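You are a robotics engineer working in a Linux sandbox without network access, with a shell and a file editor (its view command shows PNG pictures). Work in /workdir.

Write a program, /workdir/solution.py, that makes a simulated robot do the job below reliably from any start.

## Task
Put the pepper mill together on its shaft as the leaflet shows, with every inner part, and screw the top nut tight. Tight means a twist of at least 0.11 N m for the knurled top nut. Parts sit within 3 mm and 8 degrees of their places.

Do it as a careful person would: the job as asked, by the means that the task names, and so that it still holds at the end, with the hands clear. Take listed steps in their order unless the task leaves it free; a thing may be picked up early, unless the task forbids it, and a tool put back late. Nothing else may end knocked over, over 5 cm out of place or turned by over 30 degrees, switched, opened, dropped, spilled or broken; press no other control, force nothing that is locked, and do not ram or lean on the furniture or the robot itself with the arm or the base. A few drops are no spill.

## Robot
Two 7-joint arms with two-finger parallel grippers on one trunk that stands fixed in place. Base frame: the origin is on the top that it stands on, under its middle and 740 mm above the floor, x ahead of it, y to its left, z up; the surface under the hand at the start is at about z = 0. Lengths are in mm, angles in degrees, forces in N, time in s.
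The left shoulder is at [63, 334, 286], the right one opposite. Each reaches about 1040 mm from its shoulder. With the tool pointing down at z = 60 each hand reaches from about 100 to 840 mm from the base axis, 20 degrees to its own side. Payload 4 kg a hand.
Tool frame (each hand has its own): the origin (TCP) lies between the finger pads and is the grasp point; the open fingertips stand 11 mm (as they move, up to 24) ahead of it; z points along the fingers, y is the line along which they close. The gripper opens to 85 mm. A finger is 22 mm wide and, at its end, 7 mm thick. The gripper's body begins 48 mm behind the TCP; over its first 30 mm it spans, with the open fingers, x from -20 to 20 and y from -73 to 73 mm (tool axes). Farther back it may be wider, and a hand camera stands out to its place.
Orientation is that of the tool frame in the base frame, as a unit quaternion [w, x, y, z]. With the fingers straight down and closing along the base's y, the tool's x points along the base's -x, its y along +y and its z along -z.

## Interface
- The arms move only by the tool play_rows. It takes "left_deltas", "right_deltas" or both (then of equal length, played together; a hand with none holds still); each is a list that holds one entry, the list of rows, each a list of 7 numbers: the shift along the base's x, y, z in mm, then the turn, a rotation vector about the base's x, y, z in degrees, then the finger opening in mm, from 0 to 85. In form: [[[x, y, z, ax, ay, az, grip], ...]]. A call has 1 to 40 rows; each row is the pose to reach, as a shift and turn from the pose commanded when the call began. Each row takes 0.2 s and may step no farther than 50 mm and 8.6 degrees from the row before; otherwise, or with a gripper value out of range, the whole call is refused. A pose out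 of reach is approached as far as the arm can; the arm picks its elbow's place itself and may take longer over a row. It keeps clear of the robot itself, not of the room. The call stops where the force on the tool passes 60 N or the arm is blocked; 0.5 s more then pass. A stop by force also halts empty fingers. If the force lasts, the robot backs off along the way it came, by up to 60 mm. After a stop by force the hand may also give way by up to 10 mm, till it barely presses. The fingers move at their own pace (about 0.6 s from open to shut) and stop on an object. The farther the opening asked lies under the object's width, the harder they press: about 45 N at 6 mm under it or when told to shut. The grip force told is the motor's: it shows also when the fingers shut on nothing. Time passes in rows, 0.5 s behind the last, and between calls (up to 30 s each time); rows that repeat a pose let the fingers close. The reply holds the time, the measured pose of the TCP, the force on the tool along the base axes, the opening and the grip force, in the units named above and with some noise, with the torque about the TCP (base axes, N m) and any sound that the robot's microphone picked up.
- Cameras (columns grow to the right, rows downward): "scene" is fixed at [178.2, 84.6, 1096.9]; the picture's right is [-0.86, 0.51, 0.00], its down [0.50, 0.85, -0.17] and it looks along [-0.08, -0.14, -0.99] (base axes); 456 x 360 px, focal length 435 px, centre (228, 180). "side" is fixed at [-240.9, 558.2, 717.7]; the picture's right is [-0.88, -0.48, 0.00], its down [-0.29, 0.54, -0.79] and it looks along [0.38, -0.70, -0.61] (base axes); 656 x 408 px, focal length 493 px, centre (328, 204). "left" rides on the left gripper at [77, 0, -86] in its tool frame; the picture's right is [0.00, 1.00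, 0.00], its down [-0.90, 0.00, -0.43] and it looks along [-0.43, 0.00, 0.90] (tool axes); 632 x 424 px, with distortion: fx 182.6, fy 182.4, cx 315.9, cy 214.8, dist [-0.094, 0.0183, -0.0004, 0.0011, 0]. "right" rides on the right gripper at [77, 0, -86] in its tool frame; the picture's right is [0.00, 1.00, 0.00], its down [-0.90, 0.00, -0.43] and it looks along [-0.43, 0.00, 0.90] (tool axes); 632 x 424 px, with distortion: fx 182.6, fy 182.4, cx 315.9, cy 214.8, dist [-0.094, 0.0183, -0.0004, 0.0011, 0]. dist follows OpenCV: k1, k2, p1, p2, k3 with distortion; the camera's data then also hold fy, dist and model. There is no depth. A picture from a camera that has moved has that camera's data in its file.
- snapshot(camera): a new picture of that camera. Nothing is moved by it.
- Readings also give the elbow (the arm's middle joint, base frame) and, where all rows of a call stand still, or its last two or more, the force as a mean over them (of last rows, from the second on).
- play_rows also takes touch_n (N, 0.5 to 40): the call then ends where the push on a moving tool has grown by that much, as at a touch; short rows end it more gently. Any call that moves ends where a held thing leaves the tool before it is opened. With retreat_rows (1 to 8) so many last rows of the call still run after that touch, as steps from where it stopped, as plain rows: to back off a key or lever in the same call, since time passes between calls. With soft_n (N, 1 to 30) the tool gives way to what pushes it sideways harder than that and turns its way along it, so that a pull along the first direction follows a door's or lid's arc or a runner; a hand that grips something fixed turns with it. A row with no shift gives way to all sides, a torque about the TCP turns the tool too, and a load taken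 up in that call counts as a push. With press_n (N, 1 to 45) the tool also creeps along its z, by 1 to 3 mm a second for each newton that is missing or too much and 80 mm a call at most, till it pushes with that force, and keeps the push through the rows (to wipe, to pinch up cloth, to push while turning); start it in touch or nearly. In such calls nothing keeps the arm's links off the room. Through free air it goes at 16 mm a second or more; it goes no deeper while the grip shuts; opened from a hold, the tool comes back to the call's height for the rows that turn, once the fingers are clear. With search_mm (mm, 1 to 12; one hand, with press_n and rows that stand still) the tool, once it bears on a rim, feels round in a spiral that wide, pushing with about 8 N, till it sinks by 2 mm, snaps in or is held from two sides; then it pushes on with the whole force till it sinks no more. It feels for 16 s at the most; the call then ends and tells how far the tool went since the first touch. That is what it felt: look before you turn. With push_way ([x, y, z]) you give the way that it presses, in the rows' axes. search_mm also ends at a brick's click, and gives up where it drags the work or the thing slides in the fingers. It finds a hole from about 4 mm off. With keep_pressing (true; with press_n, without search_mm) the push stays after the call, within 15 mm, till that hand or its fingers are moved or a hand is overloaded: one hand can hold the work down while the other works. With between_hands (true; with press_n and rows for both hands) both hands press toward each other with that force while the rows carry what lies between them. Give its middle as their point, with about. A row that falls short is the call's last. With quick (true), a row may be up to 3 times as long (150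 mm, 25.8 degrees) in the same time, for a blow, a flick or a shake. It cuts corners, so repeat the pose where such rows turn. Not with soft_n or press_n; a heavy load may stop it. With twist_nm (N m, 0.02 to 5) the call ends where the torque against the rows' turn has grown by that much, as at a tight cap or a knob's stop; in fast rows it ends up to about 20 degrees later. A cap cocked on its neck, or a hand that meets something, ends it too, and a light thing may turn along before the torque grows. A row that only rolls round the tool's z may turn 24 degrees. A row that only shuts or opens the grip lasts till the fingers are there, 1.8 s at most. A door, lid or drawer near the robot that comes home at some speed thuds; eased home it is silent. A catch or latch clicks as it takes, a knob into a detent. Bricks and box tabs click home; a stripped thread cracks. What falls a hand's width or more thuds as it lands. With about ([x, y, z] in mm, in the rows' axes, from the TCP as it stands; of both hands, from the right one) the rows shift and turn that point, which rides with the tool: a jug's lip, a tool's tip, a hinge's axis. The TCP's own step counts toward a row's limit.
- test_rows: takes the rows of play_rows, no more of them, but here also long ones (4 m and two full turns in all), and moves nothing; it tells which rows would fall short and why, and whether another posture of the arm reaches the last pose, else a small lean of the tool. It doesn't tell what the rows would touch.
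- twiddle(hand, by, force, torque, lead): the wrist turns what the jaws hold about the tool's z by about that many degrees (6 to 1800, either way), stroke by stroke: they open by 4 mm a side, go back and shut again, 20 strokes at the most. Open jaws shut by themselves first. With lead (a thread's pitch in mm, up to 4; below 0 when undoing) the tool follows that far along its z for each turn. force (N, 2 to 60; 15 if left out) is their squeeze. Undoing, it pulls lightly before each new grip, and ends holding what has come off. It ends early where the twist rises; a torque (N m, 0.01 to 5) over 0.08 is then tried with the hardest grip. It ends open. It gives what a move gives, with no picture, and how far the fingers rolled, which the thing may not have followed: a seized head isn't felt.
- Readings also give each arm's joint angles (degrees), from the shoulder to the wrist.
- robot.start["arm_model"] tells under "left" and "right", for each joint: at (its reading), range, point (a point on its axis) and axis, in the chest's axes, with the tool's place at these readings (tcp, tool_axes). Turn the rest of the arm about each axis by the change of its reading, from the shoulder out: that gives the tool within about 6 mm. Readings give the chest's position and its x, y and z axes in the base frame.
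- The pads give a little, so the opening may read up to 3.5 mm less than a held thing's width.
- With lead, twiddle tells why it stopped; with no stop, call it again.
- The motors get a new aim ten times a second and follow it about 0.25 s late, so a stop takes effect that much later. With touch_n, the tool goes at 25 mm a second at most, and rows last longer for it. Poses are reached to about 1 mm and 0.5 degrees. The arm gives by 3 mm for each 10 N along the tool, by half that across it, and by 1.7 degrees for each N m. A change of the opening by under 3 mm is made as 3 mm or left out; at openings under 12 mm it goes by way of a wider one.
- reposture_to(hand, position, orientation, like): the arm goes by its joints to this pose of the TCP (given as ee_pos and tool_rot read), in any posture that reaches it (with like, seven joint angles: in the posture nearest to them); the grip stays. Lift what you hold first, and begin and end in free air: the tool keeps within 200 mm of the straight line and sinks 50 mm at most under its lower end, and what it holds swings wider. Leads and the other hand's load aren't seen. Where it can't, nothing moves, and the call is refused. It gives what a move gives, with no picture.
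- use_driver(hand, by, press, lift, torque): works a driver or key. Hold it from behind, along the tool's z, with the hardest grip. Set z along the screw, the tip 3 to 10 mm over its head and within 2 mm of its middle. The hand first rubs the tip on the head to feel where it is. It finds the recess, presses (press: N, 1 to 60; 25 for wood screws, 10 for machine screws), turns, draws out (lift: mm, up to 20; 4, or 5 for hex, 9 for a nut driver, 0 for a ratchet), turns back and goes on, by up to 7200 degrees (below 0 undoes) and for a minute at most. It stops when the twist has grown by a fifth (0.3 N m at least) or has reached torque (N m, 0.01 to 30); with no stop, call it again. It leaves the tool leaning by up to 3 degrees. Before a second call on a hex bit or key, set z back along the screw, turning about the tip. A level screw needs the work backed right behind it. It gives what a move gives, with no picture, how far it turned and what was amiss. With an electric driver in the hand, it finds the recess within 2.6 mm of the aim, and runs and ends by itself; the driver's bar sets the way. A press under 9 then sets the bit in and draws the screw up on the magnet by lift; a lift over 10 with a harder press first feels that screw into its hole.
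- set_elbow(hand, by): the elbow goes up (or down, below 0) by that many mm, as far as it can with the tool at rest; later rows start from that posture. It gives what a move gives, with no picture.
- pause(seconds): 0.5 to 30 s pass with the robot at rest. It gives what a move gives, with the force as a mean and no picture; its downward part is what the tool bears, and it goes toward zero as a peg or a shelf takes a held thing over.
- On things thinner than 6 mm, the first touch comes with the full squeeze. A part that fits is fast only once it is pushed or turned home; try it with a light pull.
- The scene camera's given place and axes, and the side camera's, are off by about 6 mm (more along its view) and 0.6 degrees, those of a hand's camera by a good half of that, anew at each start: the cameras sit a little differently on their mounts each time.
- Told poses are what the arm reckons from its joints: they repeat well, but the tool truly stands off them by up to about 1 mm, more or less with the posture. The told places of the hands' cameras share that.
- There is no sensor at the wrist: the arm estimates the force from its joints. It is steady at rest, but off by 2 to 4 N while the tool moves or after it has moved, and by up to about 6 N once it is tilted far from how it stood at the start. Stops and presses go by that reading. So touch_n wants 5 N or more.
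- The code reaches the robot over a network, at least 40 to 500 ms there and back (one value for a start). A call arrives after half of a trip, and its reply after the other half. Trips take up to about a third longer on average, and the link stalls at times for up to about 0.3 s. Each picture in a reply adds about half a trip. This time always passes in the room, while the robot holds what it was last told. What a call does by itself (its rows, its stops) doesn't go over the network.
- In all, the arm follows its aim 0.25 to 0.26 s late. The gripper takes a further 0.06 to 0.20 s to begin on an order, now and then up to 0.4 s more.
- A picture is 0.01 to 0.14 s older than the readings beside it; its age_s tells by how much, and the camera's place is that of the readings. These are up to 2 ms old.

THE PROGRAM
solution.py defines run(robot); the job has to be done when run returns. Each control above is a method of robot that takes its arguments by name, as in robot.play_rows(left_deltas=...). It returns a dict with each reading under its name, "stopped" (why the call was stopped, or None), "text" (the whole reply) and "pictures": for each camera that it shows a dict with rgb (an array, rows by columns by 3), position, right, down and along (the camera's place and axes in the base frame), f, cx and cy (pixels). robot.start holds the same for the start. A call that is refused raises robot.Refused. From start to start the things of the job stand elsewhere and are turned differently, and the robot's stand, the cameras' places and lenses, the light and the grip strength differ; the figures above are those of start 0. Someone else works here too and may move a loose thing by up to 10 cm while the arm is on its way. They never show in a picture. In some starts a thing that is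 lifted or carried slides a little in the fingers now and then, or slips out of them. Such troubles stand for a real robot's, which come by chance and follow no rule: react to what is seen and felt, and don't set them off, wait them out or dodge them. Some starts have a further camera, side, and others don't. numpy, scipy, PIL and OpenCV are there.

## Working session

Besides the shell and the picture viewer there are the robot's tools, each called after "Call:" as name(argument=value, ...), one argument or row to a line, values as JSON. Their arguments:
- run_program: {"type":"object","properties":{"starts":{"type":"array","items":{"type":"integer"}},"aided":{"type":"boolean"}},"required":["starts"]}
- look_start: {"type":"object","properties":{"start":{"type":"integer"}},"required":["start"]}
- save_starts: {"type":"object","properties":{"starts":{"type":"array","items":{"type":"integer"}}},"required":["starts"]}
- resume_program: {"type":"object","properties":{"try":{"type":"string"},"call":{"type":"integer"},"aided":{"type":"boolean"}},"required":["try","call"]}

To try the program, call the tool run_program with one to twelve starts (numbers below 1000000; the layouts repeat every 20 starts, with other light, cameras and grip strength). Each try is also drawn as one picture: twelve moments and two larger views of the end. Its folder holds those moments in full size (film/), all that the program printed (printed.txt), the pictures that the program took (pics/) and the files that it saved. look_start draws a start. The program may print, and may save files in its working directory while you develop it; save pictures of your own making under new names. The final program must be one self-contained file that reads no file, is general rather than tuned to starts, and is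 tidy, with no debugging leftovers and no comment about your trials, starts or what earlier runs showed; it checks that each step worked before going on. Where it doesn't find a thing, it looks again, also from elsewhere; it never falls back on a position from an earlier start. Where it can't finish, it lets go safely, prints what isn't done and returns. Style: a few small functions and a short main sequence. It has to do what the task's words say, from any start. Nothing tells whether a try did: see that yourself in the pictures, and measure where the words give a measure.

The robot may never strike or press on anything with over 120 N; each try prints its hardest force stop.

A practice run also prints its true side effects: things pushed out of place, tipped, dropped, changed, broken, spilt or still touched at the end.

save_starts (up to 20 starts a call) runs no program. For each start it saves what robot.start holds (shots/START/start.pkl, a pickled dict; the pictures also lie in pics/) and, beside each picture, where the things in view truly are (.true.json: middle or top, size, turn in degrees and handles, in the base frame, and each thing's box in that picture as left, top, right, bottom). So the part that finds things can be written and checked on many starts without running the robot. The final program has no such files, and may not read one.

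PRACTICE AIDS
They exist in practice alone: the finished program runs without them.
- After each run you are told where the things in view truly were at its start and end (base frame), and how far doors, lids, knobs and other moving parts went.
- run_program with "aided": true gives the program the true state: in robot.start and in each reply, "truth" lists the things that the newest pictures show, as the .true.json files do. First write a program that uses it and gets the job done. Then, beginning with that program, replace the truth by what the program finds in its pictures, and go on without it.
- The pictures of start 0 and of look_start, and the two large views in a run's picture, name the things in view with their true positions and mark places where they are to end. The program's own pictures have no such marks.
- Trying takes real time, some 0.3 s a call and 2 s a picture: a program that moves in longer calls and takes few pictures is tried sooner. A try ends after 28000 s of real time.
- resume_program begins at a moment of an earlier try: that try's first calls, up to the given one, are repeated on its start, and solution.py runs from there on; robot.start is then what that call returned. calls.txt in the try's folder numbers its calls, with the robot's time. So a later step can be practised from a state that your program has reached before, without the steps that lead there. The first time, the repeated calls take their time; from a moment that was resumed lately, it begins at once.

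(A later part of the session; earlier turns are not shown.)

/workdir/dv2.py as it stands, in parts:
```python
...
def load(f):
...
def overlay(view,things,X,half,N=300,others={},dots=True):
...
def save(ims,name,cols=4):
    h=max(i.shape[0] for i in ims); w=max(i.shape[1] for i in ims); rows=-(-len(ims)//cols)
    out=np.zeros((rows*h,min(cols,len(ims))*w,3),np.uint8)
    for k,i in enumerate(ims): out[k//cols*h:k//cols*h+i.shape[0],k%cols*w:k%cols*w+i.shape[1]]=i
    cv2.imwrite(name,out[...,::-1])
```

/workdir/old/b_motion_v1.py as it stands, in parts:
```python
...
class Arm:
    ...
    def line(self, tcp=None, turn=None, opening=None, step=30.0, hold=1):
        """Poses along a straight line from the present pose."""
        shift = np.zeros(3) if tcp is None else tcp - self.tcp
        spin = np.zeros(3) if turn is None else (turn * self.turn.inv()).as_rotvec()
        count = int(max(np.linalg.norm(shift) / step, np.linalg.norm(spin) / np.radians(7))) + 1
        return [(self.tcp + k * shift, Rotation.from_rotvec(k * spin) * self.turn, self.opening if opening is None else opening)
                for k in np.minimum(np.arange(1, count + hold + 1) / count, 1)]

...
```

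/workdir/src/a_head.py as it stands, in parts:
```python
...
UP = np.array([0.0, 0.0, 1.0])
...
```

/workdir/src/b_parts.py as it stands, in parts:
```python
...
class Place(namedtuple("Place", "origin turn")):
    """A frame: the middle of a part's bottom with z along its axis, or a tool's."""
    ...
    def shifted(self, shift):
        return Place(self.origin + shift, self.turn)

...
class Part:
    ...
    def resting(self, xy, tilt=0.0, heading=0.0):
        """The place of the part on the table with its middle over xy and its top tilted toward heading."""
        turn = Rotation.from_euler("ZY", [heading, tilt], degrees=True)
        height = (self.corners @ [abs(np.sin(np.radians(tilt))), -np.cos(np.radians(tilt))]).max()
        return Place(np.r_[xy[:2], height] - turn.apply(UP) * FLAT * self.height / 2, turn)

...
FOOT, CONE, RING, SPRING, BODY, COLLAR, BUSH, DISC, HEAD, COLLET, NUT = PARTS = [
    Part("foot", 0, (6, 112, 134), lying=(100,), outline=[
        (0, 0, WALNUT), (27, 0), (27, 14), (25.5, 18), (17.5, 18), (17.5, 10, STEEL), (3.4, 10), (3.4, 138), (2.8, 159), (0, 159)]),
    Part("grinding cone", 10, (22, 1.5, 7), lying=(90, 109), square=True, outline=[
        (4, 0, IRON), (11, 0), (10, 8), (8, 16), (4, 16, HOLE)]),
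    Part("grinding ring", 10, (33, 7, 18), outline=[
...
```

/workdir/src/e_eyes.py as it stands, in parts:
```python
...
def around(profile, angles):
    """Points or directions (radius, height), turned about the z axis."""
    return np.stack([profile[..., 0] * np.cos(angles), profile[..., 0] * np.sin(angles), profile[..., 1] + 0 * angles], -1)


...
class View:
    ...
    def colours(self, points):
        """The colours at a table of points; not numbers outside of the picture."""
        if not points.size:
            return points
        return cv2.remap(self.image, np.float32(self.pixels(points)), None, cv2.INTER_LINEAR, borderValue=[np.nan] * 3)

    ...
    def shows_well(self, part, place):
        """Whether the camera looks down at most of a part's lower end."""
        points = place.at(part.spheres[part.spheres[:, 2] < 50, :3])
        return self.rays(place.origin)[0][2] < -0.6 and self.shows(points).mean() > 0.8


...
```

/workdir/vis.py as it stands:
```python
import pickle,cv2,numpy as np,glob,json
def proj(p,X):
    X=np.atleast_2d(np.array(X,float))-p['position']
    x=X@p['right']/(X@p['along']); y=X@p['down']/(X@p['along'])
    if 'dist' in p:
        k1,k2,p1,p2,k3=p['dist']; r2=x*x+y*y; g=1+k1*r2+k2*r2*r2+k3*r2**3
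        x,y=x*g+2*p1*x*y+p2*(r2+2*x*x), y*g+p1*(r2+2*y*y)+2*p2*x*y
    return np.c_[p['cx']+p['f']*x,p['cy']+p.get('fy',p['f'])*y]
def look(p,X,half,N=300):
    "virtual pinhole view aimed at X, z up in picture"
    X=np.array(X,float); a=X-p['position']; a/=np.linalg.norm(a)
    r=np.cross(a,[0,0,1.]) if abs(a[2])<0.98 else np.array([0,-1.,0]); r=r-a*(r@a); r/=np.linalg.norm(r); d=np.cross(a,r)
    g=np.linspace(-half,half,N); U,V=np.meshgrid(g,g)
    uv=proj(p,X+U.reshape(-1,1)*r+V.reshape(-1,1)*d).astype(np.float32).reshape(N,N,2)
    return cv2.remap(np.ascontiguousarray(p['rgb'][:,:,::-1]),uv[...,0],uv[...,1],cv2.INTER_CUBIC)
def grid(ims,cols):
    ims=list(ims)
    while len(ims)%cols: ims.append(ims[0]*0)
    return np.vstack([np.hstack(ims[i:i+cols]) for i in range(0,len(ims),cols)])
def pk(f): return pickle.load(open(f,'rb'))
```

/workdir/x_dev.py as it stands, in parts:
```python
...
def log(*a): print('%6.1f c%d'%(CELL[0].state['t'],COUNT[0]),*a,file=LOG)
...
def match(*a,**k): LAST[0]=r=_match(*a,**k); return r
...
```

```bash
cd /workdir; cat > sm.sh <<'E'
# compact summary of a flip log
grep -E " take | now | T | TT |RESULT|grasp|release|TROUBLE|END" runs/$1/log.txt | sed -E 's/^ *([0-9]+)\.[0-9] c[0-9]+ +/\1 /; s/ +/ /g; s/score /s/; s/ at \[[^]]*\]//; s/expected.*//; s/true //; s/release \[[^]]*\]/rel/; s/ True//; s/[0-9]+ (grasp [0-9]+ reads|rel|now \[[a-z]+)/|/; s/TROUBLE.*//' | awk '/^\|/{printf " %s",$0;next}{printf "\n%s",$0}' | cut -c1-190 | grep -v "^[0-9]* *$"
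E
sh sm.sh 022_start23; sh sm.sh 022_start26; grep -c "reposture" runs/022_start2[36]/calls.txt
```

```text
109 take collet left s27 lean 45 tilt 0 -> put 0 flaw 5.6 | 21.7 25.7 | tilt 0 centre z 4.3 | [245. 0. 4.] z0 tilt 0 yaw -96] 
205 take collet right s15 lean 0 tilt 0 -> put 0 flaw 3.8 | 21.7 25.7 | tilt 0 centre z 4.1 | [244. 0. 4.] z0 tilt 0 yaw -86] 
244 take collet right s15 lean 0 tilt 0 -> put 0 flaw 3.8 | 21.7 25.4 | tilt 0 centre z 4.2 | [245. 0. 4.] z0 tilt 0 yaw -72] 
281 take collet right s15 lean 0 tilt 0 -> put 0 flaw 3.8 | 22.0 28.2
300 T the collet slipped out of the fingers | [245. -2. 4.] z0 tilt 0 yaw -32] 
306 take collet right s14 lean 0 tilt 0 -> put 0 flaw 3.8 | 21.1 24.8 | tilt 0 centre z 4.0 | [245. 1. 4.] z0 tilt 0 yaw -32] 
339 RESULT collet upright after 0
360 take disc right s45 lean 30 tilt 0 -> put 90 flaw 6.7 | 29.4 25.4 | tilt 90 centre z 18.1 | [156. 85. 15.] z-6 tilt 90 yaw 105] 
438 take disc right s44 lean 0 tilt 90 -> put 150 flaw 0.1 | 29.4 19.1 | tilt 150 centre z 11.0 | [156. 86. 195.] z174 tilt 90 yaw 105 old] 
486 take disc right s40 lean 0 tilt 90 -> put 150 flaw 0.1
491 T the drive disc is gone from its place | [156. 86. 195.] z174 tilt 90 yaw 105 old] 
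494 take disc right s44 lean 0 tilt 90 -> put 150 flaw 0.1
506 T the drive disc is gone from its place | [156. 86. 195.] z174 tilt 90 yaw 105 old] 
520 take disc right s44 lean 0 tilt 90 -> put 150 flaw 0.1
535 T the drive disc is gone from its place | [156. 86. 195.] z174 tilt 90 yaw 105 old] 
540 take disc left s18 lean 0 tilt 90 -> put -30 flaw 0.0
557 T the drive disc is gone from its place | [156. 86. 195.] z174 tilt 90 yaw 105 old] 
560 take disc left s16 lean 0 tilt 90 -> put -30 flaw 0.0
566 T the drive disc is gone from its place | [156. 86. 195.] z174 tilt 90 yaw 105 old] 
570 take disc left s14 lean 0 tilt 90 -> put -30 flaw 0.0
576 T the drive disc is gone from its place | [156. 86. 195.] z174 tilt 90 yaw 105 old] 
582 take disc right s15 lean 0 tilt 90 -> put -30 flaw 0.0
598 T the drive disc is gone from its place | [156. 86. 195.] z174 tilt 90 yaw 105 old] 
603 take disc right s17 lean 0 tilt 90 -> put -30 flaw 0.0
611 T the drive disc is gone from its place | [156. 86. 195.] z174 tilt 90 yaw 105 old] 
656 take cone right s43 lean 30 tilt 0 -> put 90 flaw 10.9 | 21.7 21.7 | tilt 90 centre z 17.7 | [247. 93. 8.] z0 tilt 0 yaw 99 old] 
716 take cone right s15 lean 0 tilt 0 -> put 0 flaw 4.4
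722 T the grinding cone has moved | [247. 93. 8.] z0 tilt 0 yaw 99 old] 
725 take cone right s15 lean 0 tilt 0 -> put 0 flaw 4.4
732 T the grinding cone is gone from its place | [247. 93. 8.] z0 tilt 0 yaw 99 old] 
735 take cone right s14 lean 0 tilt 0 -> put 0 flaw 4.4
741 T the grinding cone has moved | [247. 93. 8.] z0 tilt 0 yaw 99 old] 
745 take cone right s13 lean 0 tilt 0 -> put 0 flaw 4.4
752 T the grinding cone has moved | [247. 93. 8.] z0 tilt 0 yaw 99 old] 
757 RESULT cone upright after 0
757 take bush right s37 lean 30 tilt 0 -> put 90 flaw 0.2 | 32.5 25.3 | tilt 90 centre z 16.5 | [ 281. -290. 9.] z0 tilt 0 yaw -8 old] 
816 take bush right s39 lean 30 tilt 0 -> put 90 flaw 0.2
823 T the guide bush is gone from its place | [ 281. -290. 9.] z0 tilt 0 yaw -8 old] 
828 take bush right s38 lean 30 tilt 0 -> put 90 flaw 0.2
836 T the guide bush is gone from its place | [ 281. -290. 9.] z0 tilt 0 yaw -8 old] 
841 take bush right s37 lean 30 tilt 0 -> put 90 flaw 0.2
848 T the guide bush is gone from its place | [ 281. -290. 9.] z0 tilt 0 yaw -8 old] 
852 take bush right s38 lean 30 tilt 0 -> put 90 flaw 0.2
858 T the guide bush is gone from its place | [ 281. -290. 9.] z0 tilt 0 yaw -8 old] 
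864 RESULT bush upright after 0
864 take ring right s38 lean 30 tilt 0 -> put 90 flaw 0.3 | 33.5 31.0 | tilt 90 centre z 50.0 | [ 48. 187. 9.] z0 tilt 0 yaw -153 old] 
935 take ring left s41 lean 30 tilt 0 -> put 90 flaw 0.3
941 T the grinding ring is gone from its place | [ 48. 187. 9.] z0 tilt 0 yaw -153 old] 
946 take ring left s41 lean 30 tilt 0 -> put 90 flaw 0.3
953 T the grinding ring is gone from its place | [ 48. 187. 9.] z0 tilt 0 yaw -153 old] 
961 take ring left s39 lean 30 tilt 0 -> put 90 flaw 0.3
970 T the grinding ring is gone from its place | [ 48. 187. 9.] z0 tilt 0 yaw -153 old] 
977 take ring right s41 lean 30 tilt 0 -> put 90 flaw 0.3
1000 T the grinding ring is gone from its place | [ 48. 187. 9.] z0 tilt 0 yaw -153 old] 
1018 RESULT ring upright after 0
1018 END
160 take collar left s42 lean 30 tilt 0 -> put 90 flaw 3.9 | 52.0 36.3 | tilt 90 centre z 26.7 | [188. 88. 26.] z-8 tilt 90 yaw -30] 
255 take collar left s44 lean 0 tilt 90 -> put 150 flaw 0.0 | 51.6 32.8 | tilt 150 centre z 11.9 | [187. 92. 5.] z0 tilt 180 yaw -5] 
360 take collar right s27 lean 30 tilt 180 -> put -90 flaw 6.7 | 50.8 29.5 | tilt 90 centre z 26.5 | [170. 45. 26.] z-11 tilt 90 yaw 30] 
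419 take collar right s17 lean 0 tilt 90 -> put -30 flaw 0.0 | 50.8 29.2 | tilt 30 centre z 15.2 | [171. 44. 5.] z0 tilt 0 yaw -15] 
475 RESULT collar upright after 2
497 take ring right s39 lean 30 tilt 0 -> put 90 flaw 0.3 | 33.6 36.1 | tilt 90 centre z 15.8 | [172. 151. 17.] z-1 tilt 90 yaw 15] 
597 take ring right s42 lean 0 tilt 90 -> put 150 flaw 0.0 | 33.6 36.3 | tilt 150 centre z 14.5 | [173. 151. 195.] z177 tilt 90 yaw 16 old] 
669 take ring right s44 lean 0 tilt 90 -> put 150 flaw 0.0 | 34.0 30.1 | tilt 150 centre z 23.2 | [156. 178. 9.] z0 tilt 180 yaw -45] 
778 take ring right s26 lean 30 tilt 180 -> put -90 flaw 6.3 | 33.2 36.5 | tilt 90 centre z 17.4 | [168. 151. 17.] z-6 tilt 90 yaw 15] 
846 take ring right s20 lean 0 tilt 90 -> put -30 flaw 0.0 | 33.6 29.6 | tilt 30 centre z 13.6 | [170. 149. 9.] z0 tilt 0 yaw -30] 
925 RESULT ring upright after 2
925 take collet left s16 lean 0 tilt 0 -> put 0 flaw 3.8 | 21.6 36.2 | tilt 0 centre z 3.7 | [229. -1. 4.] z0 tilt 0 yaw -28] 
1002 take collet left s16 lean 0 tilt 0 -> put 0 flaw 3.8 | 21.2 36.4 | tilt 0 centre z 4.1 | [229. 0. 4.] z0 tilt 0 yaw -29] 
1051 take collet left s14 lean 0 tilt 0 -> put 0 flaw 3.8 | 21.2 35.9 | tilt 0 centre z 4.5 | [227. -1. 4.] z0 tilt 0 yaw -29] 
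1089 take collet left s14 lean 0 tilt 0 -> put 0 flaw 3.8 | 21.2 36.2 | tilt 0 centre z 4.3 | [228. -1. 4.] z0 tilt 0 yaw -29] 
1127 take collet left s14 lean 0 tilt 0 -> put 0 flaw 3.8 | 21.2 36.1 | tilt 1 centre z 4.1 | [228. -1. 4.] z0 tilt 0 yaw -29] 
1161 RESULT collet upright after 0
1186 take nut left s15 lean 0 tilt 0 -> put 0 flaw 3.2 | 20.8 29.0 | tilt 0 centre z 8.9 | [ 215. -121. 9.] z0 tilt 0 yaw -56] 
1225 take nut left s13 lean 0 tilt 0 -> put 0 flaw 3.2 | 20.8 28.7 | tilt 0 centre z 9.4 | [ 215. -121. 9.] z0 tilt 0 yaw -55] 
1262 take nut left s13 lean 0 tilt 0 -> put 0 flaw 3.2 | 20.8 29.1 | tilt 0 centre z 9.4 | [ 216. -120. 9.] z0 tilt 0 yaw -55] 
1295 take nut left s13 lean 0 tilt 0 -> put 0 flaw 3.2 | 20.8 29.1 | tilt 0 centre z 9.4 | [ 215. -120. 9.] z0 tilt 0 yaw -54] 
1328 take nut left s13 lean 0 tilt 0 -> put 0 flaw 3.2 | 20.8 29.1 | tilt 0 centre z 9.4 | [ 216. -120. 9.] z0 tilt 0 yaw -54] 
1363 RESULT nut upright after 0
1363 take disc right s20 lean 15 tilt 0 -> put 0 flaw 4.0 | 30.0 29.1 | tilt 0 centre z 4.5 | [228. 106. 5.] z0 tilt 0 yaw -14] 
1442 take disc right s45 lean 30 tilt 0 -> put 90 flaw 6.7 | 30.0 28.9 | tilt 90 centre z 18.3 | [143. -15. 5.] z0 tilt 0 yaw 52] 
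1515 take disc left s18 lean 15 tilt 0 -> put 0 flaw 4.0 | 30.0 29.0 | tilt 0 centre z 4.6 | [231. 104. 5.] z0 tilt 0 yaw 82] 
1549 take disc left s15 lean 0 tilt 0 -> put 0 flaw 3.4 | 29.6 28.8 | tilt 0 centre z 4.4 | [230. 104. 5.] z0 tilt 0 yaw 83] 
1583 take disc left s15 lean 0 tilt 0 -> put 0 flaw 3.4 | 29.6 28.8 | tilt 0 centre z 4.0 | [231. 105. 5.] z0 tilt 0 yaw 83] 
1619 RESULT disc upright after 0
1619 END
runs/022_start23/calls.txt:33
runs/022_start26/calls.txt:99
```

```bash
cd /workdir; sh sm.sh 022_start35; sh sm.sh 022_start31
```

```text
109 take collet left s24 lean 30 tilt 0 -> put 0 flaw 5.4
141 T the collet is gone from its place | [ 39. -110. 4.] z0 tilt 0 yaw 79] 
162 take collet left s22 lean 15 tilt 0 -> put 0 flaw 4.5 | 21.5 41.0 | tilt 0 centre z 4.0 | [202. -29. 4.] z0 tilt 0 yaw 78] 
239 take collet left s15 lean 0 tilt 0 -> put 0 flaw 3.8 | 21.8 41.2 | tilt 0 centre z 3.9 | [202. -30. 4.] z0 tilt 0 yaw 79] 
279 take collet left s14 lean 0 tilt 0 -> put 0 flaw 3.8 | 21.8 41.1 | tilt 0 centre z 4.2 | [202. -30. 4.] z0 tilt 0 yaw 79] 
315 take collet left s14 lean 0 tilt 0 -> put 0 flaw 3.8 | 21.8 41.1 | tilt 1 centre z 4.0 | [202. -30. 4.] z0 tilt 0 yaw 79] 
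352 RESULT collet upright after 0
369 take disc right s29 lean 30 tilt 0 -> put 0 flaw 4.6 | 29.2 32.8 | tilt 0 centre z 4.6 | [141. 0. 5.] z0 tilt 0 yaw -34] 
420 take disc right s16 lean 0 tilt 0 -> put 0 flaw 3.4 | 29.2 32.6 | tilt 0 centre z 4.1 | [141. 1. 5.] z0 tilt 0 yaw -34] 
458 take disc right s16 lean 0 tilt 0 -> put 0 flaw 3.4 | 29.2 32.8 | tilt 0 centre z 4.0 | [141. 1. 5.] z0 tilt 0 yaw -34] 
495 take disc right s16 lean 0 tilt 0 -> put 0 flaw 3.4 | 29.2 32.9 | tilt 0 centre z 4.2 | [140. 1. 5.] z0 tilt 0 yaw -34] 
533 take disc right s16 lean 0 tilt 0 -> put 0 flaw 3.4 | 29.2 33.1 | tilt 0 centre z 4.4 | [140. 1. 5.] z0 tilt 0 yaw -34] 
571 RESULT disc upright after 0
606 take cone left s16 lean 0 tilt 0 -> put 0 flaw 4.4 | 21.8 40.6 | tilt 0 centre z 7.7 | [246. 0. 8.] z0 tilt 0 yaw 24] 
648 take cone left s15 lean 0 tilt 0 -> put 0 flaw 4.4 | 21.8 36.7 | tilt 0 centre z 8.3 | [246. -1. 8.] z0 tilt 0 yaw 9] 
687 take cone left s15 lean 0 tilt 0 -> put 0 flaw 4.4 | 21.5 36.8 | tilt 0 centre z 7.8 | [246. -1. 8.] z0 tilt 0 yaw 84] 
728 take cone left s15 lean 0 tilt 0 -> put 0 flaw 4.4 | 21.5 32.9 | tilt 0 centre z 8.0 | [246. 0. 8.] z0 tilt 0 yaw 159] 
767 take cone left s15 lean 0 tilt 0 -> put 0 flaw 4.4 | 21.5 36.2 | tilt 0 centre z 8.4 | [246. 1. 8.] z0 tilt 0 yaw 158] 
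804 RESULT cone upright after 0
836 take bush right s38 lean 30 tilt 0 -> put 90 flaw 0.2 | 32.6 41.1 | tilt 90 centre z 16.3 | [ 246. -104. 16.] z-2 tilt 90 yaw -164] 
944 take bush right s42 lean 0 tilt 90 -> put 150 flaw 0.0 | 32.9 40.6 | tilt 150 centre z 15.5 | [ 253. -103. 9.] z0 tilt 180 yaw -114] 
1048 take bush right s29 lean 30 tilt 180 -> put -90 flaw 9.4 | 32.9 41.3 | tilt 90 centre z 17.9 | [ 253. -137. 9.] z0 tilt 0 yaw 122] 
1122 RESULT bush upright after 1
1122 take ring left s38 lean 30 tilt 0 -> put 90 flaw 0.3 | 33.7 40.9 | tilt 90 centre z 16.4 | [250. -62. 17.] z-3 tilt 90 yaw -15] 
1219 take ring left s42 lean 0 tilt 90 -> put 150 flaw 0.0 | 33.7 41.5 | tilt 150 centre z 16.4 | [247. -51. 9.] z0 tilt 180 yaw -28] 
1324 take ring left s31 lean 30 tilt 180 -> put -90 flaw 6.3 | 34.0 41.4 | tilt 90 centre z 16.7 | [250. -62. 17.] z-2 tilt 90 yaw 165] 
1391 take ring left s19 lean 0 tilt 90 -> put -30 flaw 0.0 | 34.0 33.9 | tilt 30 centre z 16.2 | [248. -56. 9.] z0 tilt 0 yaw 85] 
1505 RESULT ring upright after 2
1505 END
160 take collar right s42 lean 30 tilt 0 -> put 90 flaw 3.9 | 51.9 41.3 | tilt 90 centre z 24.2 | [179. -94. 26.] z-9 tilt 90 yaw 30] 
259 take collar left s18 lean 0 tilt 90 -> put -30 flaw 0.0 | 51.9 41.8 | tilt 30 centre z 14.6 | [ 158. -131. 5.] z0 tilt 0 yaw -64] 
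335 take collar right s44 lean 30 tilt 0 -> put 90 flaw 3.9 | 51.1 41.0 | tilt 90 centre z 26.4 | [189. -88. 26.] z-9 tilt 90 yaw 30] 
398 take collar left s21 lean 0 tilt 90 -> put -30 flaw 0.0 | 51.5 33.9 | tilt 30 centre z 14.8 | [ 158. -133. 5.] z0 tilt 0 yaw -60] 
483 take collar right s44 lean 30 tilt 0 -> put 90 flaw 3.9 | 51.5 41.3 | tilt 90 centre z 26.3 | [184. -90. 26.] z-6 tilt 90 yaw 30] 
545 take collar left s21 lean 0 tilt 90 -> put -30 flaw 0.0 | 51.1 40.3 | tilt 30 centre z 14.6 | [ 157. -135. 5.] z0 tilt 0 yaw -51] 
629 RESULT collar upright after 1
660 take ring left s39 lean 30 tilt 0 -> put 90 flaw 0.3 | 33.5 41.1 | tilt 90 centre z 16.3 | [ 184. -212. 17.] z-6 tilt 90 yaw -15] 
766 take ring left s43 lean 0 tilt 90 -> put 150 flaw 0.0 | 33.5 40.9 | tilt 150 centre z 17.7 | [ 187. -208. 9.] z0 tilt 180 yaw 31] 
875 take ring left s26 lean 30 tilt 180 -> put -90 flaw 6.3 | 33.9 40.8 | tilt 90 centre z 17.6 | [ 179. -208. 17.] z-6 tilt 90 yaw 165] 
945 take ring left s20 lean 0 tilt 90 -> put -30 flaw 0.0 | 33.5 41.0 | tilt 30 centre z 16.1 | [201. -58. 9.] z0 tilt 0 yaw 104] 
1025 RESULT ring upright after 2
1025 take collet left s25 lean 30 tilt 0 -> put 0 flaw 5.4 | 21.8 41.3 | tilt 0 centre z 4.6 | [172. 60. 4.] z0 tilt 0 yaw -125] 
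1104 take collet left s15 lean 0 tilt 0 -> put 0 flaw 3.8 | 21.8 41.4 | tilt 0 centre z 4.4 | [171. 58. 4.] z0 tilt 0 yaw -126] 
1145 take collet left s14 lean 0 tilt 0 -> put 0 flaw 3.8 | 21.8 41.2 | tilt 0 centre z 3.9 | [172. 58. 4.] z0 tilt 0 yaw -126] 
1183 take collet left s14 lean 0 tilt 0 -> put 0 flaw 3.8 | 21.8 41.0 | tilt 0 centre z 3.5 | [172. 58. 4.] z0 tilt 0 yaw -126] 
1220 take collet left s14 lean 0 tilt 0 -> put 0 flaw 3.8 | 21.4 41.4 | tilt 0 centre z 4.3 | [171. 58. 4.] z0 tilt 0 yaw -128] 
1257 RESULT collet upright after 0
1257 take nut left s22 lean 30 tilt 0 -> put 0 flaw 3.3 | 20.7 41.9 | tilt 0 centre z 9.5 | [201. 15. 9.] z0 tilt 0 yaw -141] 
1334 take nut right s14 lean 0 tilt 0 -> put 0 flaw 3.2 | 20.7 41.8 | tilt 0 centre z 8.6 | [200. 15. 9.] z0 tilt 0 yaw -140] 
1386 take nut right s18 lean 0 tilt 0 -> put 0 flaw 3.2 | 20.7 42.0 | tilt 0 centre z 9.3 | [200. 14. 9.] z0 tilt 0 yaw -140] 
1433 take nut right s14 lean 0 tilt 0 -> put 0 flaw 3.2 | 20.7 41.8 | tilt 0 centre z 9.8 | [200. 14. 9.] z0 tilt 0 yaw -140] 
1470 take nut right s14 lean 0 tilt 0 -> put 0 flaw 3.2 | 20.7 41.9 | tilt 0 centre z 9.1 | [200. 14. 9.] z0 tilt 0 yaw -139] 
1508 RESULT nut upright after 0
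1531 take disc right s44 lean 30 tilt 0 -> put 90 flaw 6.7 | 29.6 41.0 | tilt 90 centre z 21.1 | [139. 136. 15.] z-3 tilt 90 yaw 46] 
1640 take disc right s42 lean 0 tilt 90 -> put 150 flaw 0.1 | 29.2 41.2 | tilt 150 centre z 14.8 | [140. 137. 194.] z176 tilt 90 yaw 46 old] 
1714 take disc right s44 lean 0 tilt 90 -> put 150 flaw 0.1 | 21.8 0.0 False
1745 T the drive disc is not between the fingers | [140. 137. 194.] z176 tilt 90 yaw 46 old] 
1753 take disc right s44 lean 0 tilt 90 -> put 150 flaw 0.1 | 21.8 0.1 False
1778 T the drive disc is not between the fingers | [140. 137. 194.] z176 tilt 90 yaw 46 old] 
1796 take disc right s17 lean 0 tilt 90 -> put -30 flaw 0.0 | 21.8 0.0 False
1823 T the drive disc is not between the fingers | [140. 137. 194.] z176 tilt 90 yaw 46 old] 
1830 take disc right s16 lean 0 tilt 90 -> put -30 flaw 0.0
1836 T the drive disc has moved | [140. 137. 194.] z176 tilt 90 yaw 46 old] 
1839 take disc right s17 lean 0 tilt 90 -> put -30 flaw 0.0
1846 T the drive disc has moved | [140. 137. 194.] z176 tilt 90 yaw 46 old] 
1850 take disc right s17 lean 0 tilt 90 -> put -30 flaw 0.0
1857 T the drive disc has moved | [140. 137. 194.] z176 tilt 90 yaw 46 old] 
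1861 take disc right s15 lean 0 tilt 90 -> put -30 flaw 0.0 | 22.2 0.1 False
1880 T the drive disc is not between the fingers | [140. 137. 194.] z176 tilt 90 yaw 46 old] 
1888 take disc right s16 lean 0 tilt 90 -> put -30 flaw 0.0 | 22.2 0.1 False
1903 T the drive disc is not between the fingers | [140. 137. 194.] z176 tilt 90 yaw 46 old] 
1921 END
```

View /workdir/runs/022_start23/film.png

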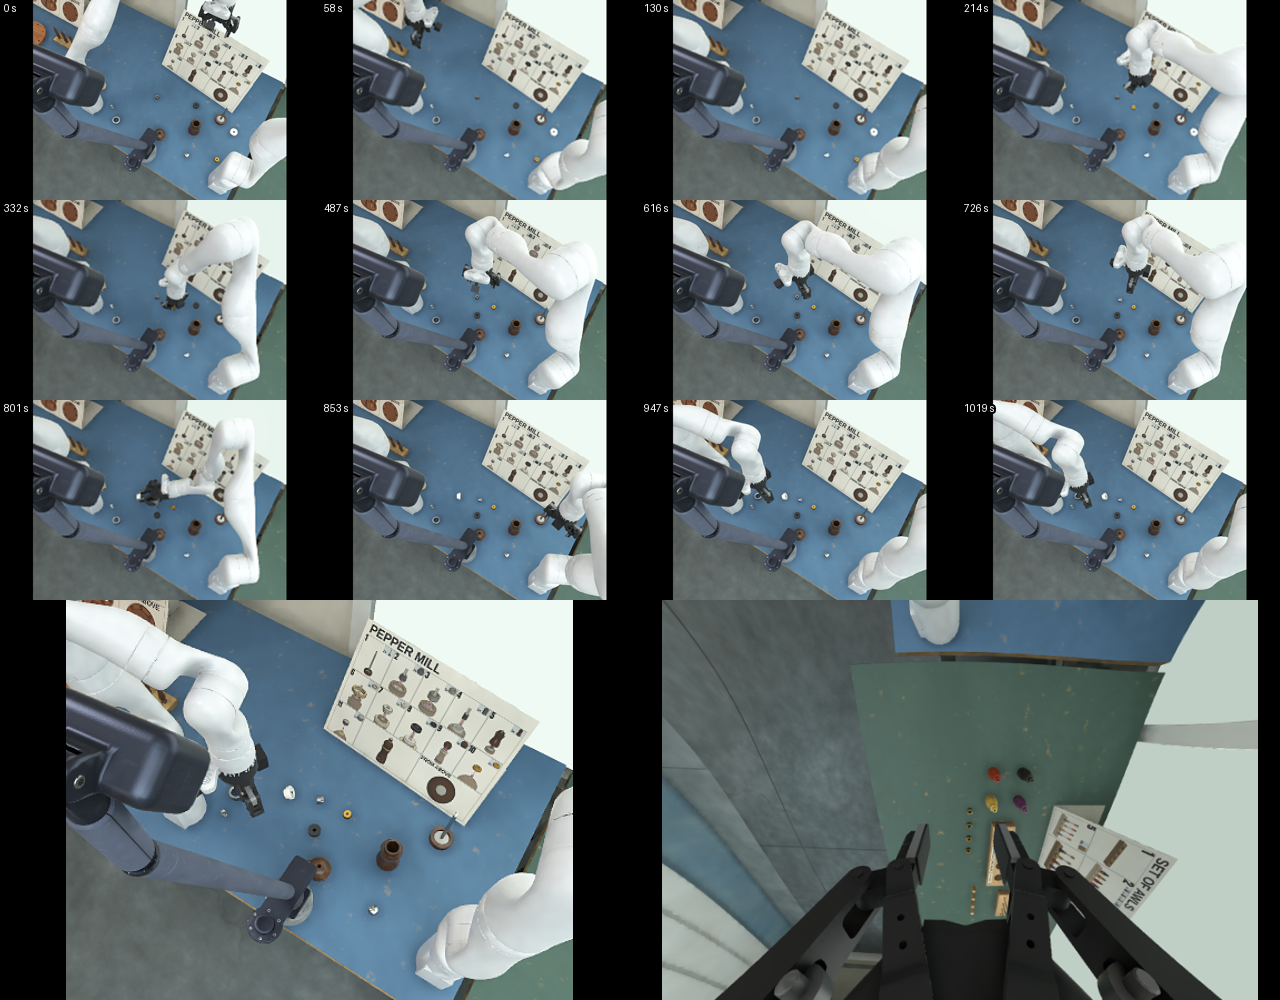

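```bash
cd /workdir
cat > dat.py <<'E'
from dv2 import *
import re
def sets(runs):
    out=[]
    for run in runs:
        fs=sorted(glob.glob(f'runs/{run}/v*_views.pkl')); last=0
        for l in open(f'runs/{run}/log.txt'):
            m=re.match(r' *([\d.]+) c\d+ DATA \[(\w+) true \[([^\]]*)\] z\S+ tilt (\d+) yaw (\S+?)( old)?\](?: axis (.*))?',l)
            if m:
                t=float(m[1]); part=[p for p in PARTS if p.name.endswith(m[2])][0]
                F=[f for f in fs if last<int(os.path.basename(f)[1:5])<=t][-3:]; last=t
                if not m[6]: out.append((run,t,part,np.array(m[3].split(),float),int(m[4]),m[7] and np.array(eval(m[7])),F))
    return out
R22=['022_start23','022_start26','022_start35','022_start31']
E
cat > t.py <<'E'
from dat import *
ims=[]
for run,t,part,X,tilt,axis,F in sets(R22):
    print(run,t,part.name,tilt,len(F))
    if part in (RING,COLLAR) and tilt in(0,180) and len(ims)<24 and run!='022_start31':
        for f in F:
            im=overlay(load(f),None,X+part.height/2*UP,part.radius*1.15,240); cv2.putText(im,str(tilt),(3,15),0,0.5,(255,0,0)); ims.append(im)
save(ims,'a.png',6)
E
python3 t.py
```

```text
022_start23 205.0 collet 0 3
022_start23 360.3 drive disc 0 3
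022_start23 438.4 drive disc 90 3
022_start26 160.3 collar 0 3
022_start26 255.9 collar 90 3
022_start26 360.2 collar 180 3
022_start26 497.7 grinding ring 0 3
022_start26 597.4 grinding ring 90 3
022_start26 778.3 grinding ring 180 3
022_start26 1002.2 collet 0 3
022_start26 1186.2 top nut 0 3
022_start26 1442.8 drive disc 0 3
022_start35 239.6 collet 0 3
022_start35 369.4 drive disc 0 3
022_start35 606.4 grinding cone 0 3
022_start35 836.0 guide bush 0 3
022_start35 944.9 guide bush 90 3
022_start35 1048.1 guide bush 180 3
022_start35 1219.7 grinding ring 90 3
022_start35 1324.6 grinding ring 180 3
022_start35 1505.3 grinding ring 0 3
022_start31 160.1 collar 0 3
022_start31 259.3 collar 90 3
022_start31 660.5 grinding ring 0 3
022_start31 766.1 grinding ring 90 3
022_start31 875.8 grinding ring 180 3
022_start31 1104.9 collet 0 3
022_start31 1334.5 top nut 0 3
022_start31 1531.8 drive disc 0 3
022_start31 1640.8 drive disc 90 3
```

View /workdir/a.png

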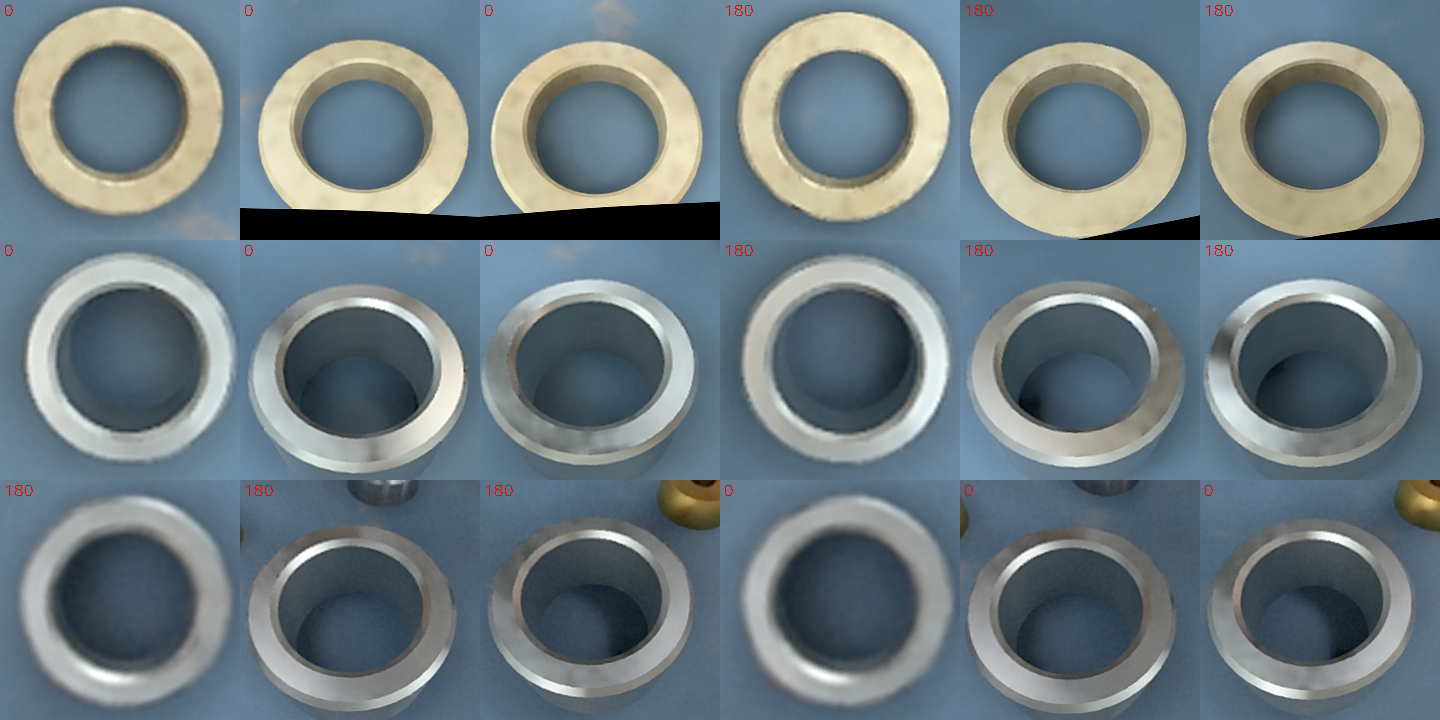

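```bash
cd /workdir; cat > t.py <<'E'
from dat import *
ims=[]
for run,t,part,X,tilt,axis,F in sets(R22):
    if part in (RING,COLLAR) and tilt in(0,180):
        rows=[]
        for f in F[1:]:
            v=load(f); pl=part.resting(X); pl=pl.shifted(match([v],{part:pl},3).shift); pl=pl.shifted(match([v],{part:pl},1).shift)
            a0=np.arctan2(*(X-v.eye)[1::-1]); rs=np.arange(part.corners[0,0]-2.5,part.corners[0,0]+2.6,0.25)
            P=pl.origin+around(np.stack([rs,0*rs+part.height],1)[:,None],a0+np.linspace(-1,1,60))
            g=np.abs(np.diff(v.colours(P)[...,2],axis=0)).mean(1); rows.append(g)
        print(run[4:],part.name[-6:],'%3d'%tilt,' '.join('%2d'%(100*x) for x in np.mean(rows,0)))
    if (part in (DISC,) and run!='022_start31') or (part in (COLLET,CONE,NUT) and run=='022_start35') or (part is NUT and run=='022_start26') or (part is BUSH and tilt!=90):
        for f in F[1:]:
            im=overlay(load(f),None,X+(part.height/2*UP if tilt%180==0 else 0),part.radius*1.15,240); cv2.putText(im,str(tilt),(3,15),0,0.5,(255,0,0)); ims.append(im)
save(ims,'a.png',6)
E
python3 t.py
```

```text
start26 collar   0  1  1  1  1  1  1  1  2 10 19 16  6  1  1  2  4  3  1  0  0
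start26 collar 180  1  1  1  1  1  1  1  1  1  1  2  9 20 19  8  2  1  3  5  5
start26 g ring   0  0  0  0  0  1  4  7 29 49 32 10  1  0  1  3  8 13 11  4  1
start26 g ring 180  0  0  0  0  1  4  5 24 51 35 11  1  0  0  4 13 23 20  8  2
start35 g ring 180  1  1  3  8 33 49 24  3  1  0  1  8 22 25 12  2  2  1  1  1
start35 g ring   0  1  1  3  5 30 50 25  3  1  0  0  6 20 25 13  3  1  1  1  1
start31 collar   0  1  1  1  2  1  1  1  1  1  1  4 17 25 15  5  1  2  4  4  2
start31 g ring   0  1  1  1  2  2  9 26 32 15  3  1  1  4  9  9  5  2  1  1  1
start31 g ring 180  1  1  1  1  2  5 29 41 29  9  1  0  3 12 23 22  8  2  1  1
```

View /workdir/a.png

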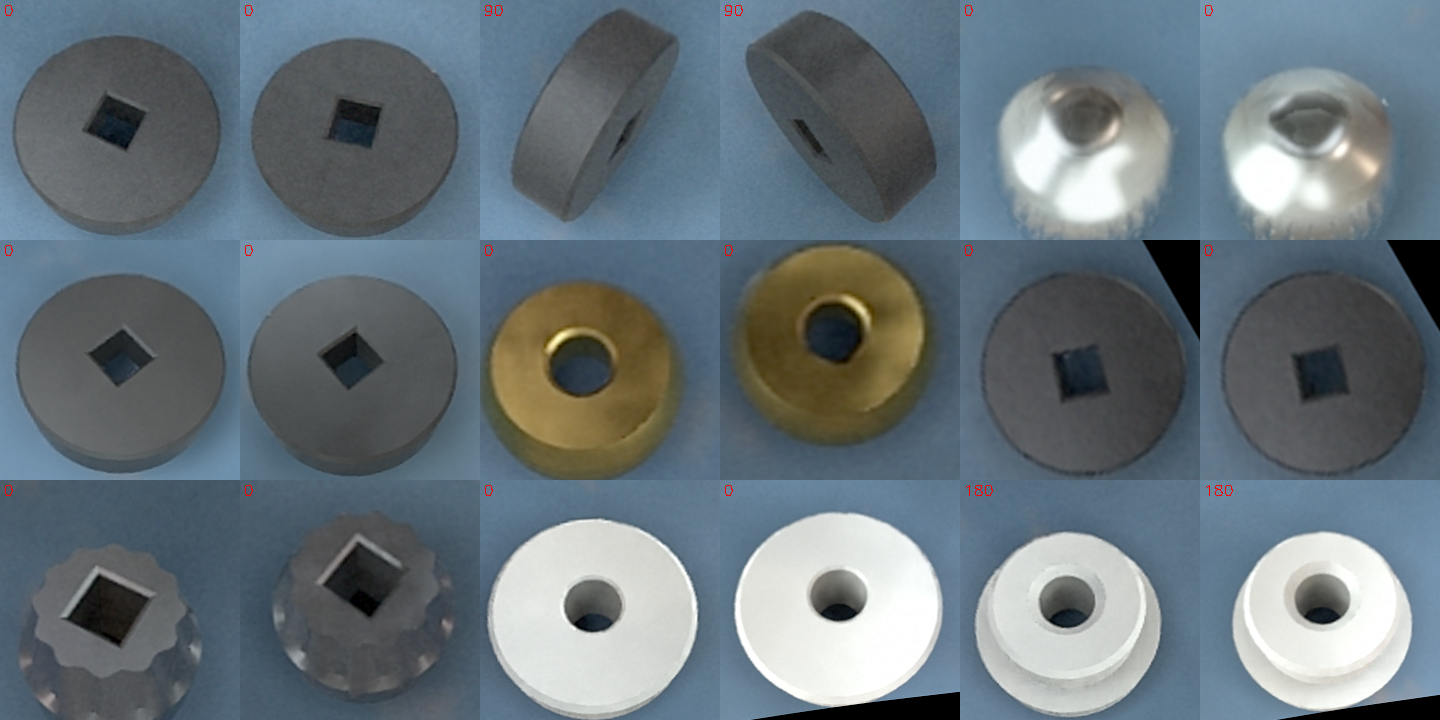

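```bash
cd /workdir; cat > t.py <<'E'
from dat import *
ims=[]
for run,t0,t1,X0 in (('022_start31',1510,1560,None),('022_start31',1700,1925,(140,137)),('022_start23',340,375,None),('022_start23',470,612,(156,86))):
    got=[]
    for f in sorted(glob.glob(f'runs/{run}/v*.pkl')):
        if not t0<int(os.path.basename(f)[1:5])<t1: continue
        v=load(f); X=np.array(X0 or v.places.get(DISC,Place(np.zeros(3),0)).origin[:2],float); pl=DISC.resting(X)
        if v.d['held'] or not v.shows_well(DISC,pl): continue
        m=match([v],{DISC:pl},12); pl=pl.shifted(m.shift); got.append((np.linalg.norm(v.eye-pl.origin),m.quality,v,pl))
    got=sorted([g for g in got if g[1]>1],key=lambda g:g[0])[:3]
    for d,q,v,pl in got:
        im=overlay(v,None,pl.origin+9*UP,17,240); cv2.putText(im,'%s d%.0f'%('inv' if X0 else 'up',d),(3,15),0,0.5,(255,0,0)); ims.append(np.uint8(np.clip(im*1.6,0,255)))
    ims+=[ims[0]*0]*(3-len(got))
for f in sorted(glob.glob('runs/018_start15/*view[35]*disc.pkl')): ims.append(np.uint8(np.clip(zoom(pk(f),[330,0,290],19,240)[...,::-1]*3.5,0,255)))
save(ims,'a.png',6)
E
python3 t.py
```

```text
(no output)
```

View /workdir/a.png

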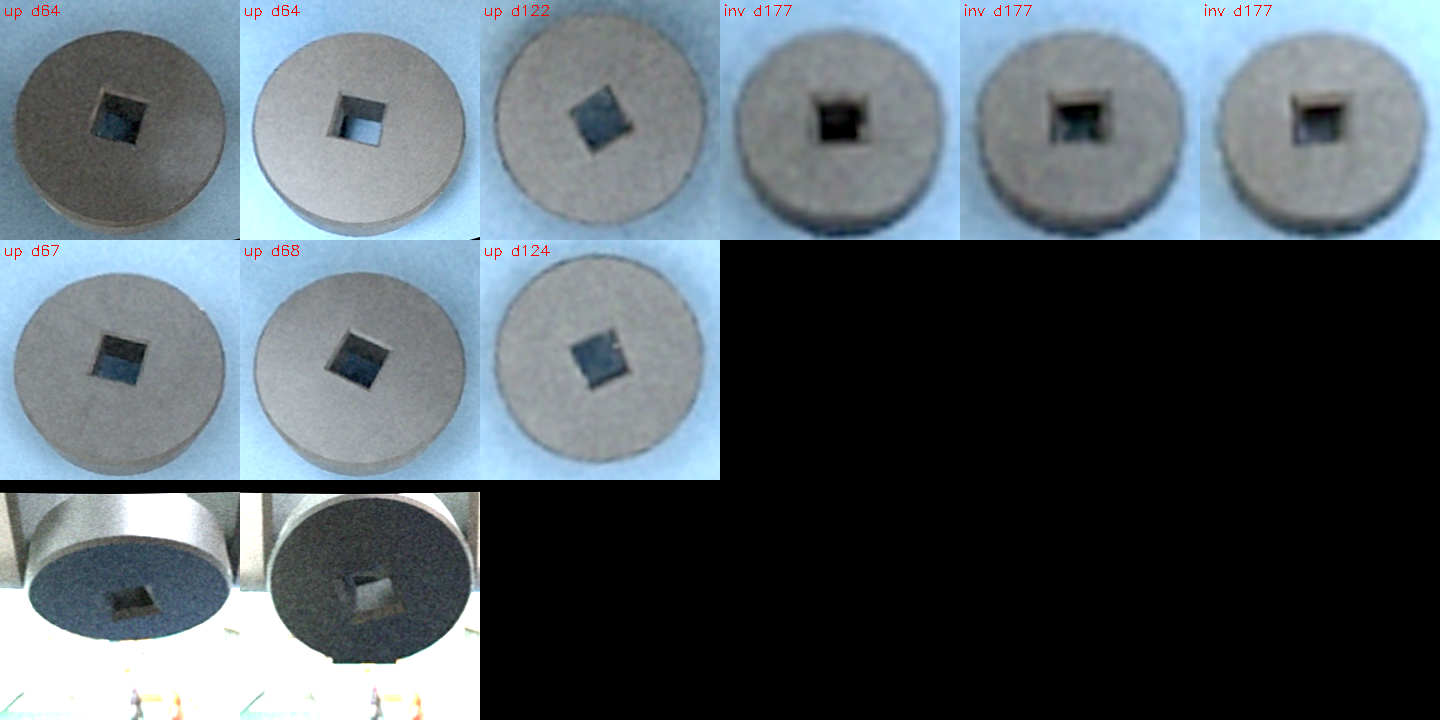

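```bash
cd /workdir
cat > t.py <<'E'
from dat import *
ims=[]
for nm,part in (('top-nut',NUT),('collet',COLLET),('grinding-cone',CONE),('guide-bush',BUSH),('head',HEAD)):
    for k in ('0','30'):
        d=pk(glob.glob(f'runs/018_start15/*view{k}_{nm}.pkl')[0]); h=part.radius*1.45
        im=zoom(d,[330,0,290],h,290)[...,::-1]; im=np.ascontiguousarray((255*(im/255.)**0.7).astype(np.uint8))
        if k=='0':
            st=2 if h<20 else 5
            for m in np.arange(-30,31,st):
                u=int(144.5+m/h*144.5); cv2.line(im,(u,280),(u,289),(255,0,0)); cv2.line(im,(0,u),(8,u),(255,0,0))
        ims.append(im)
save(ims[0::2]+ims[1::2],'a.png',5)
E
python3 t.py
```

```text
(no output)
```

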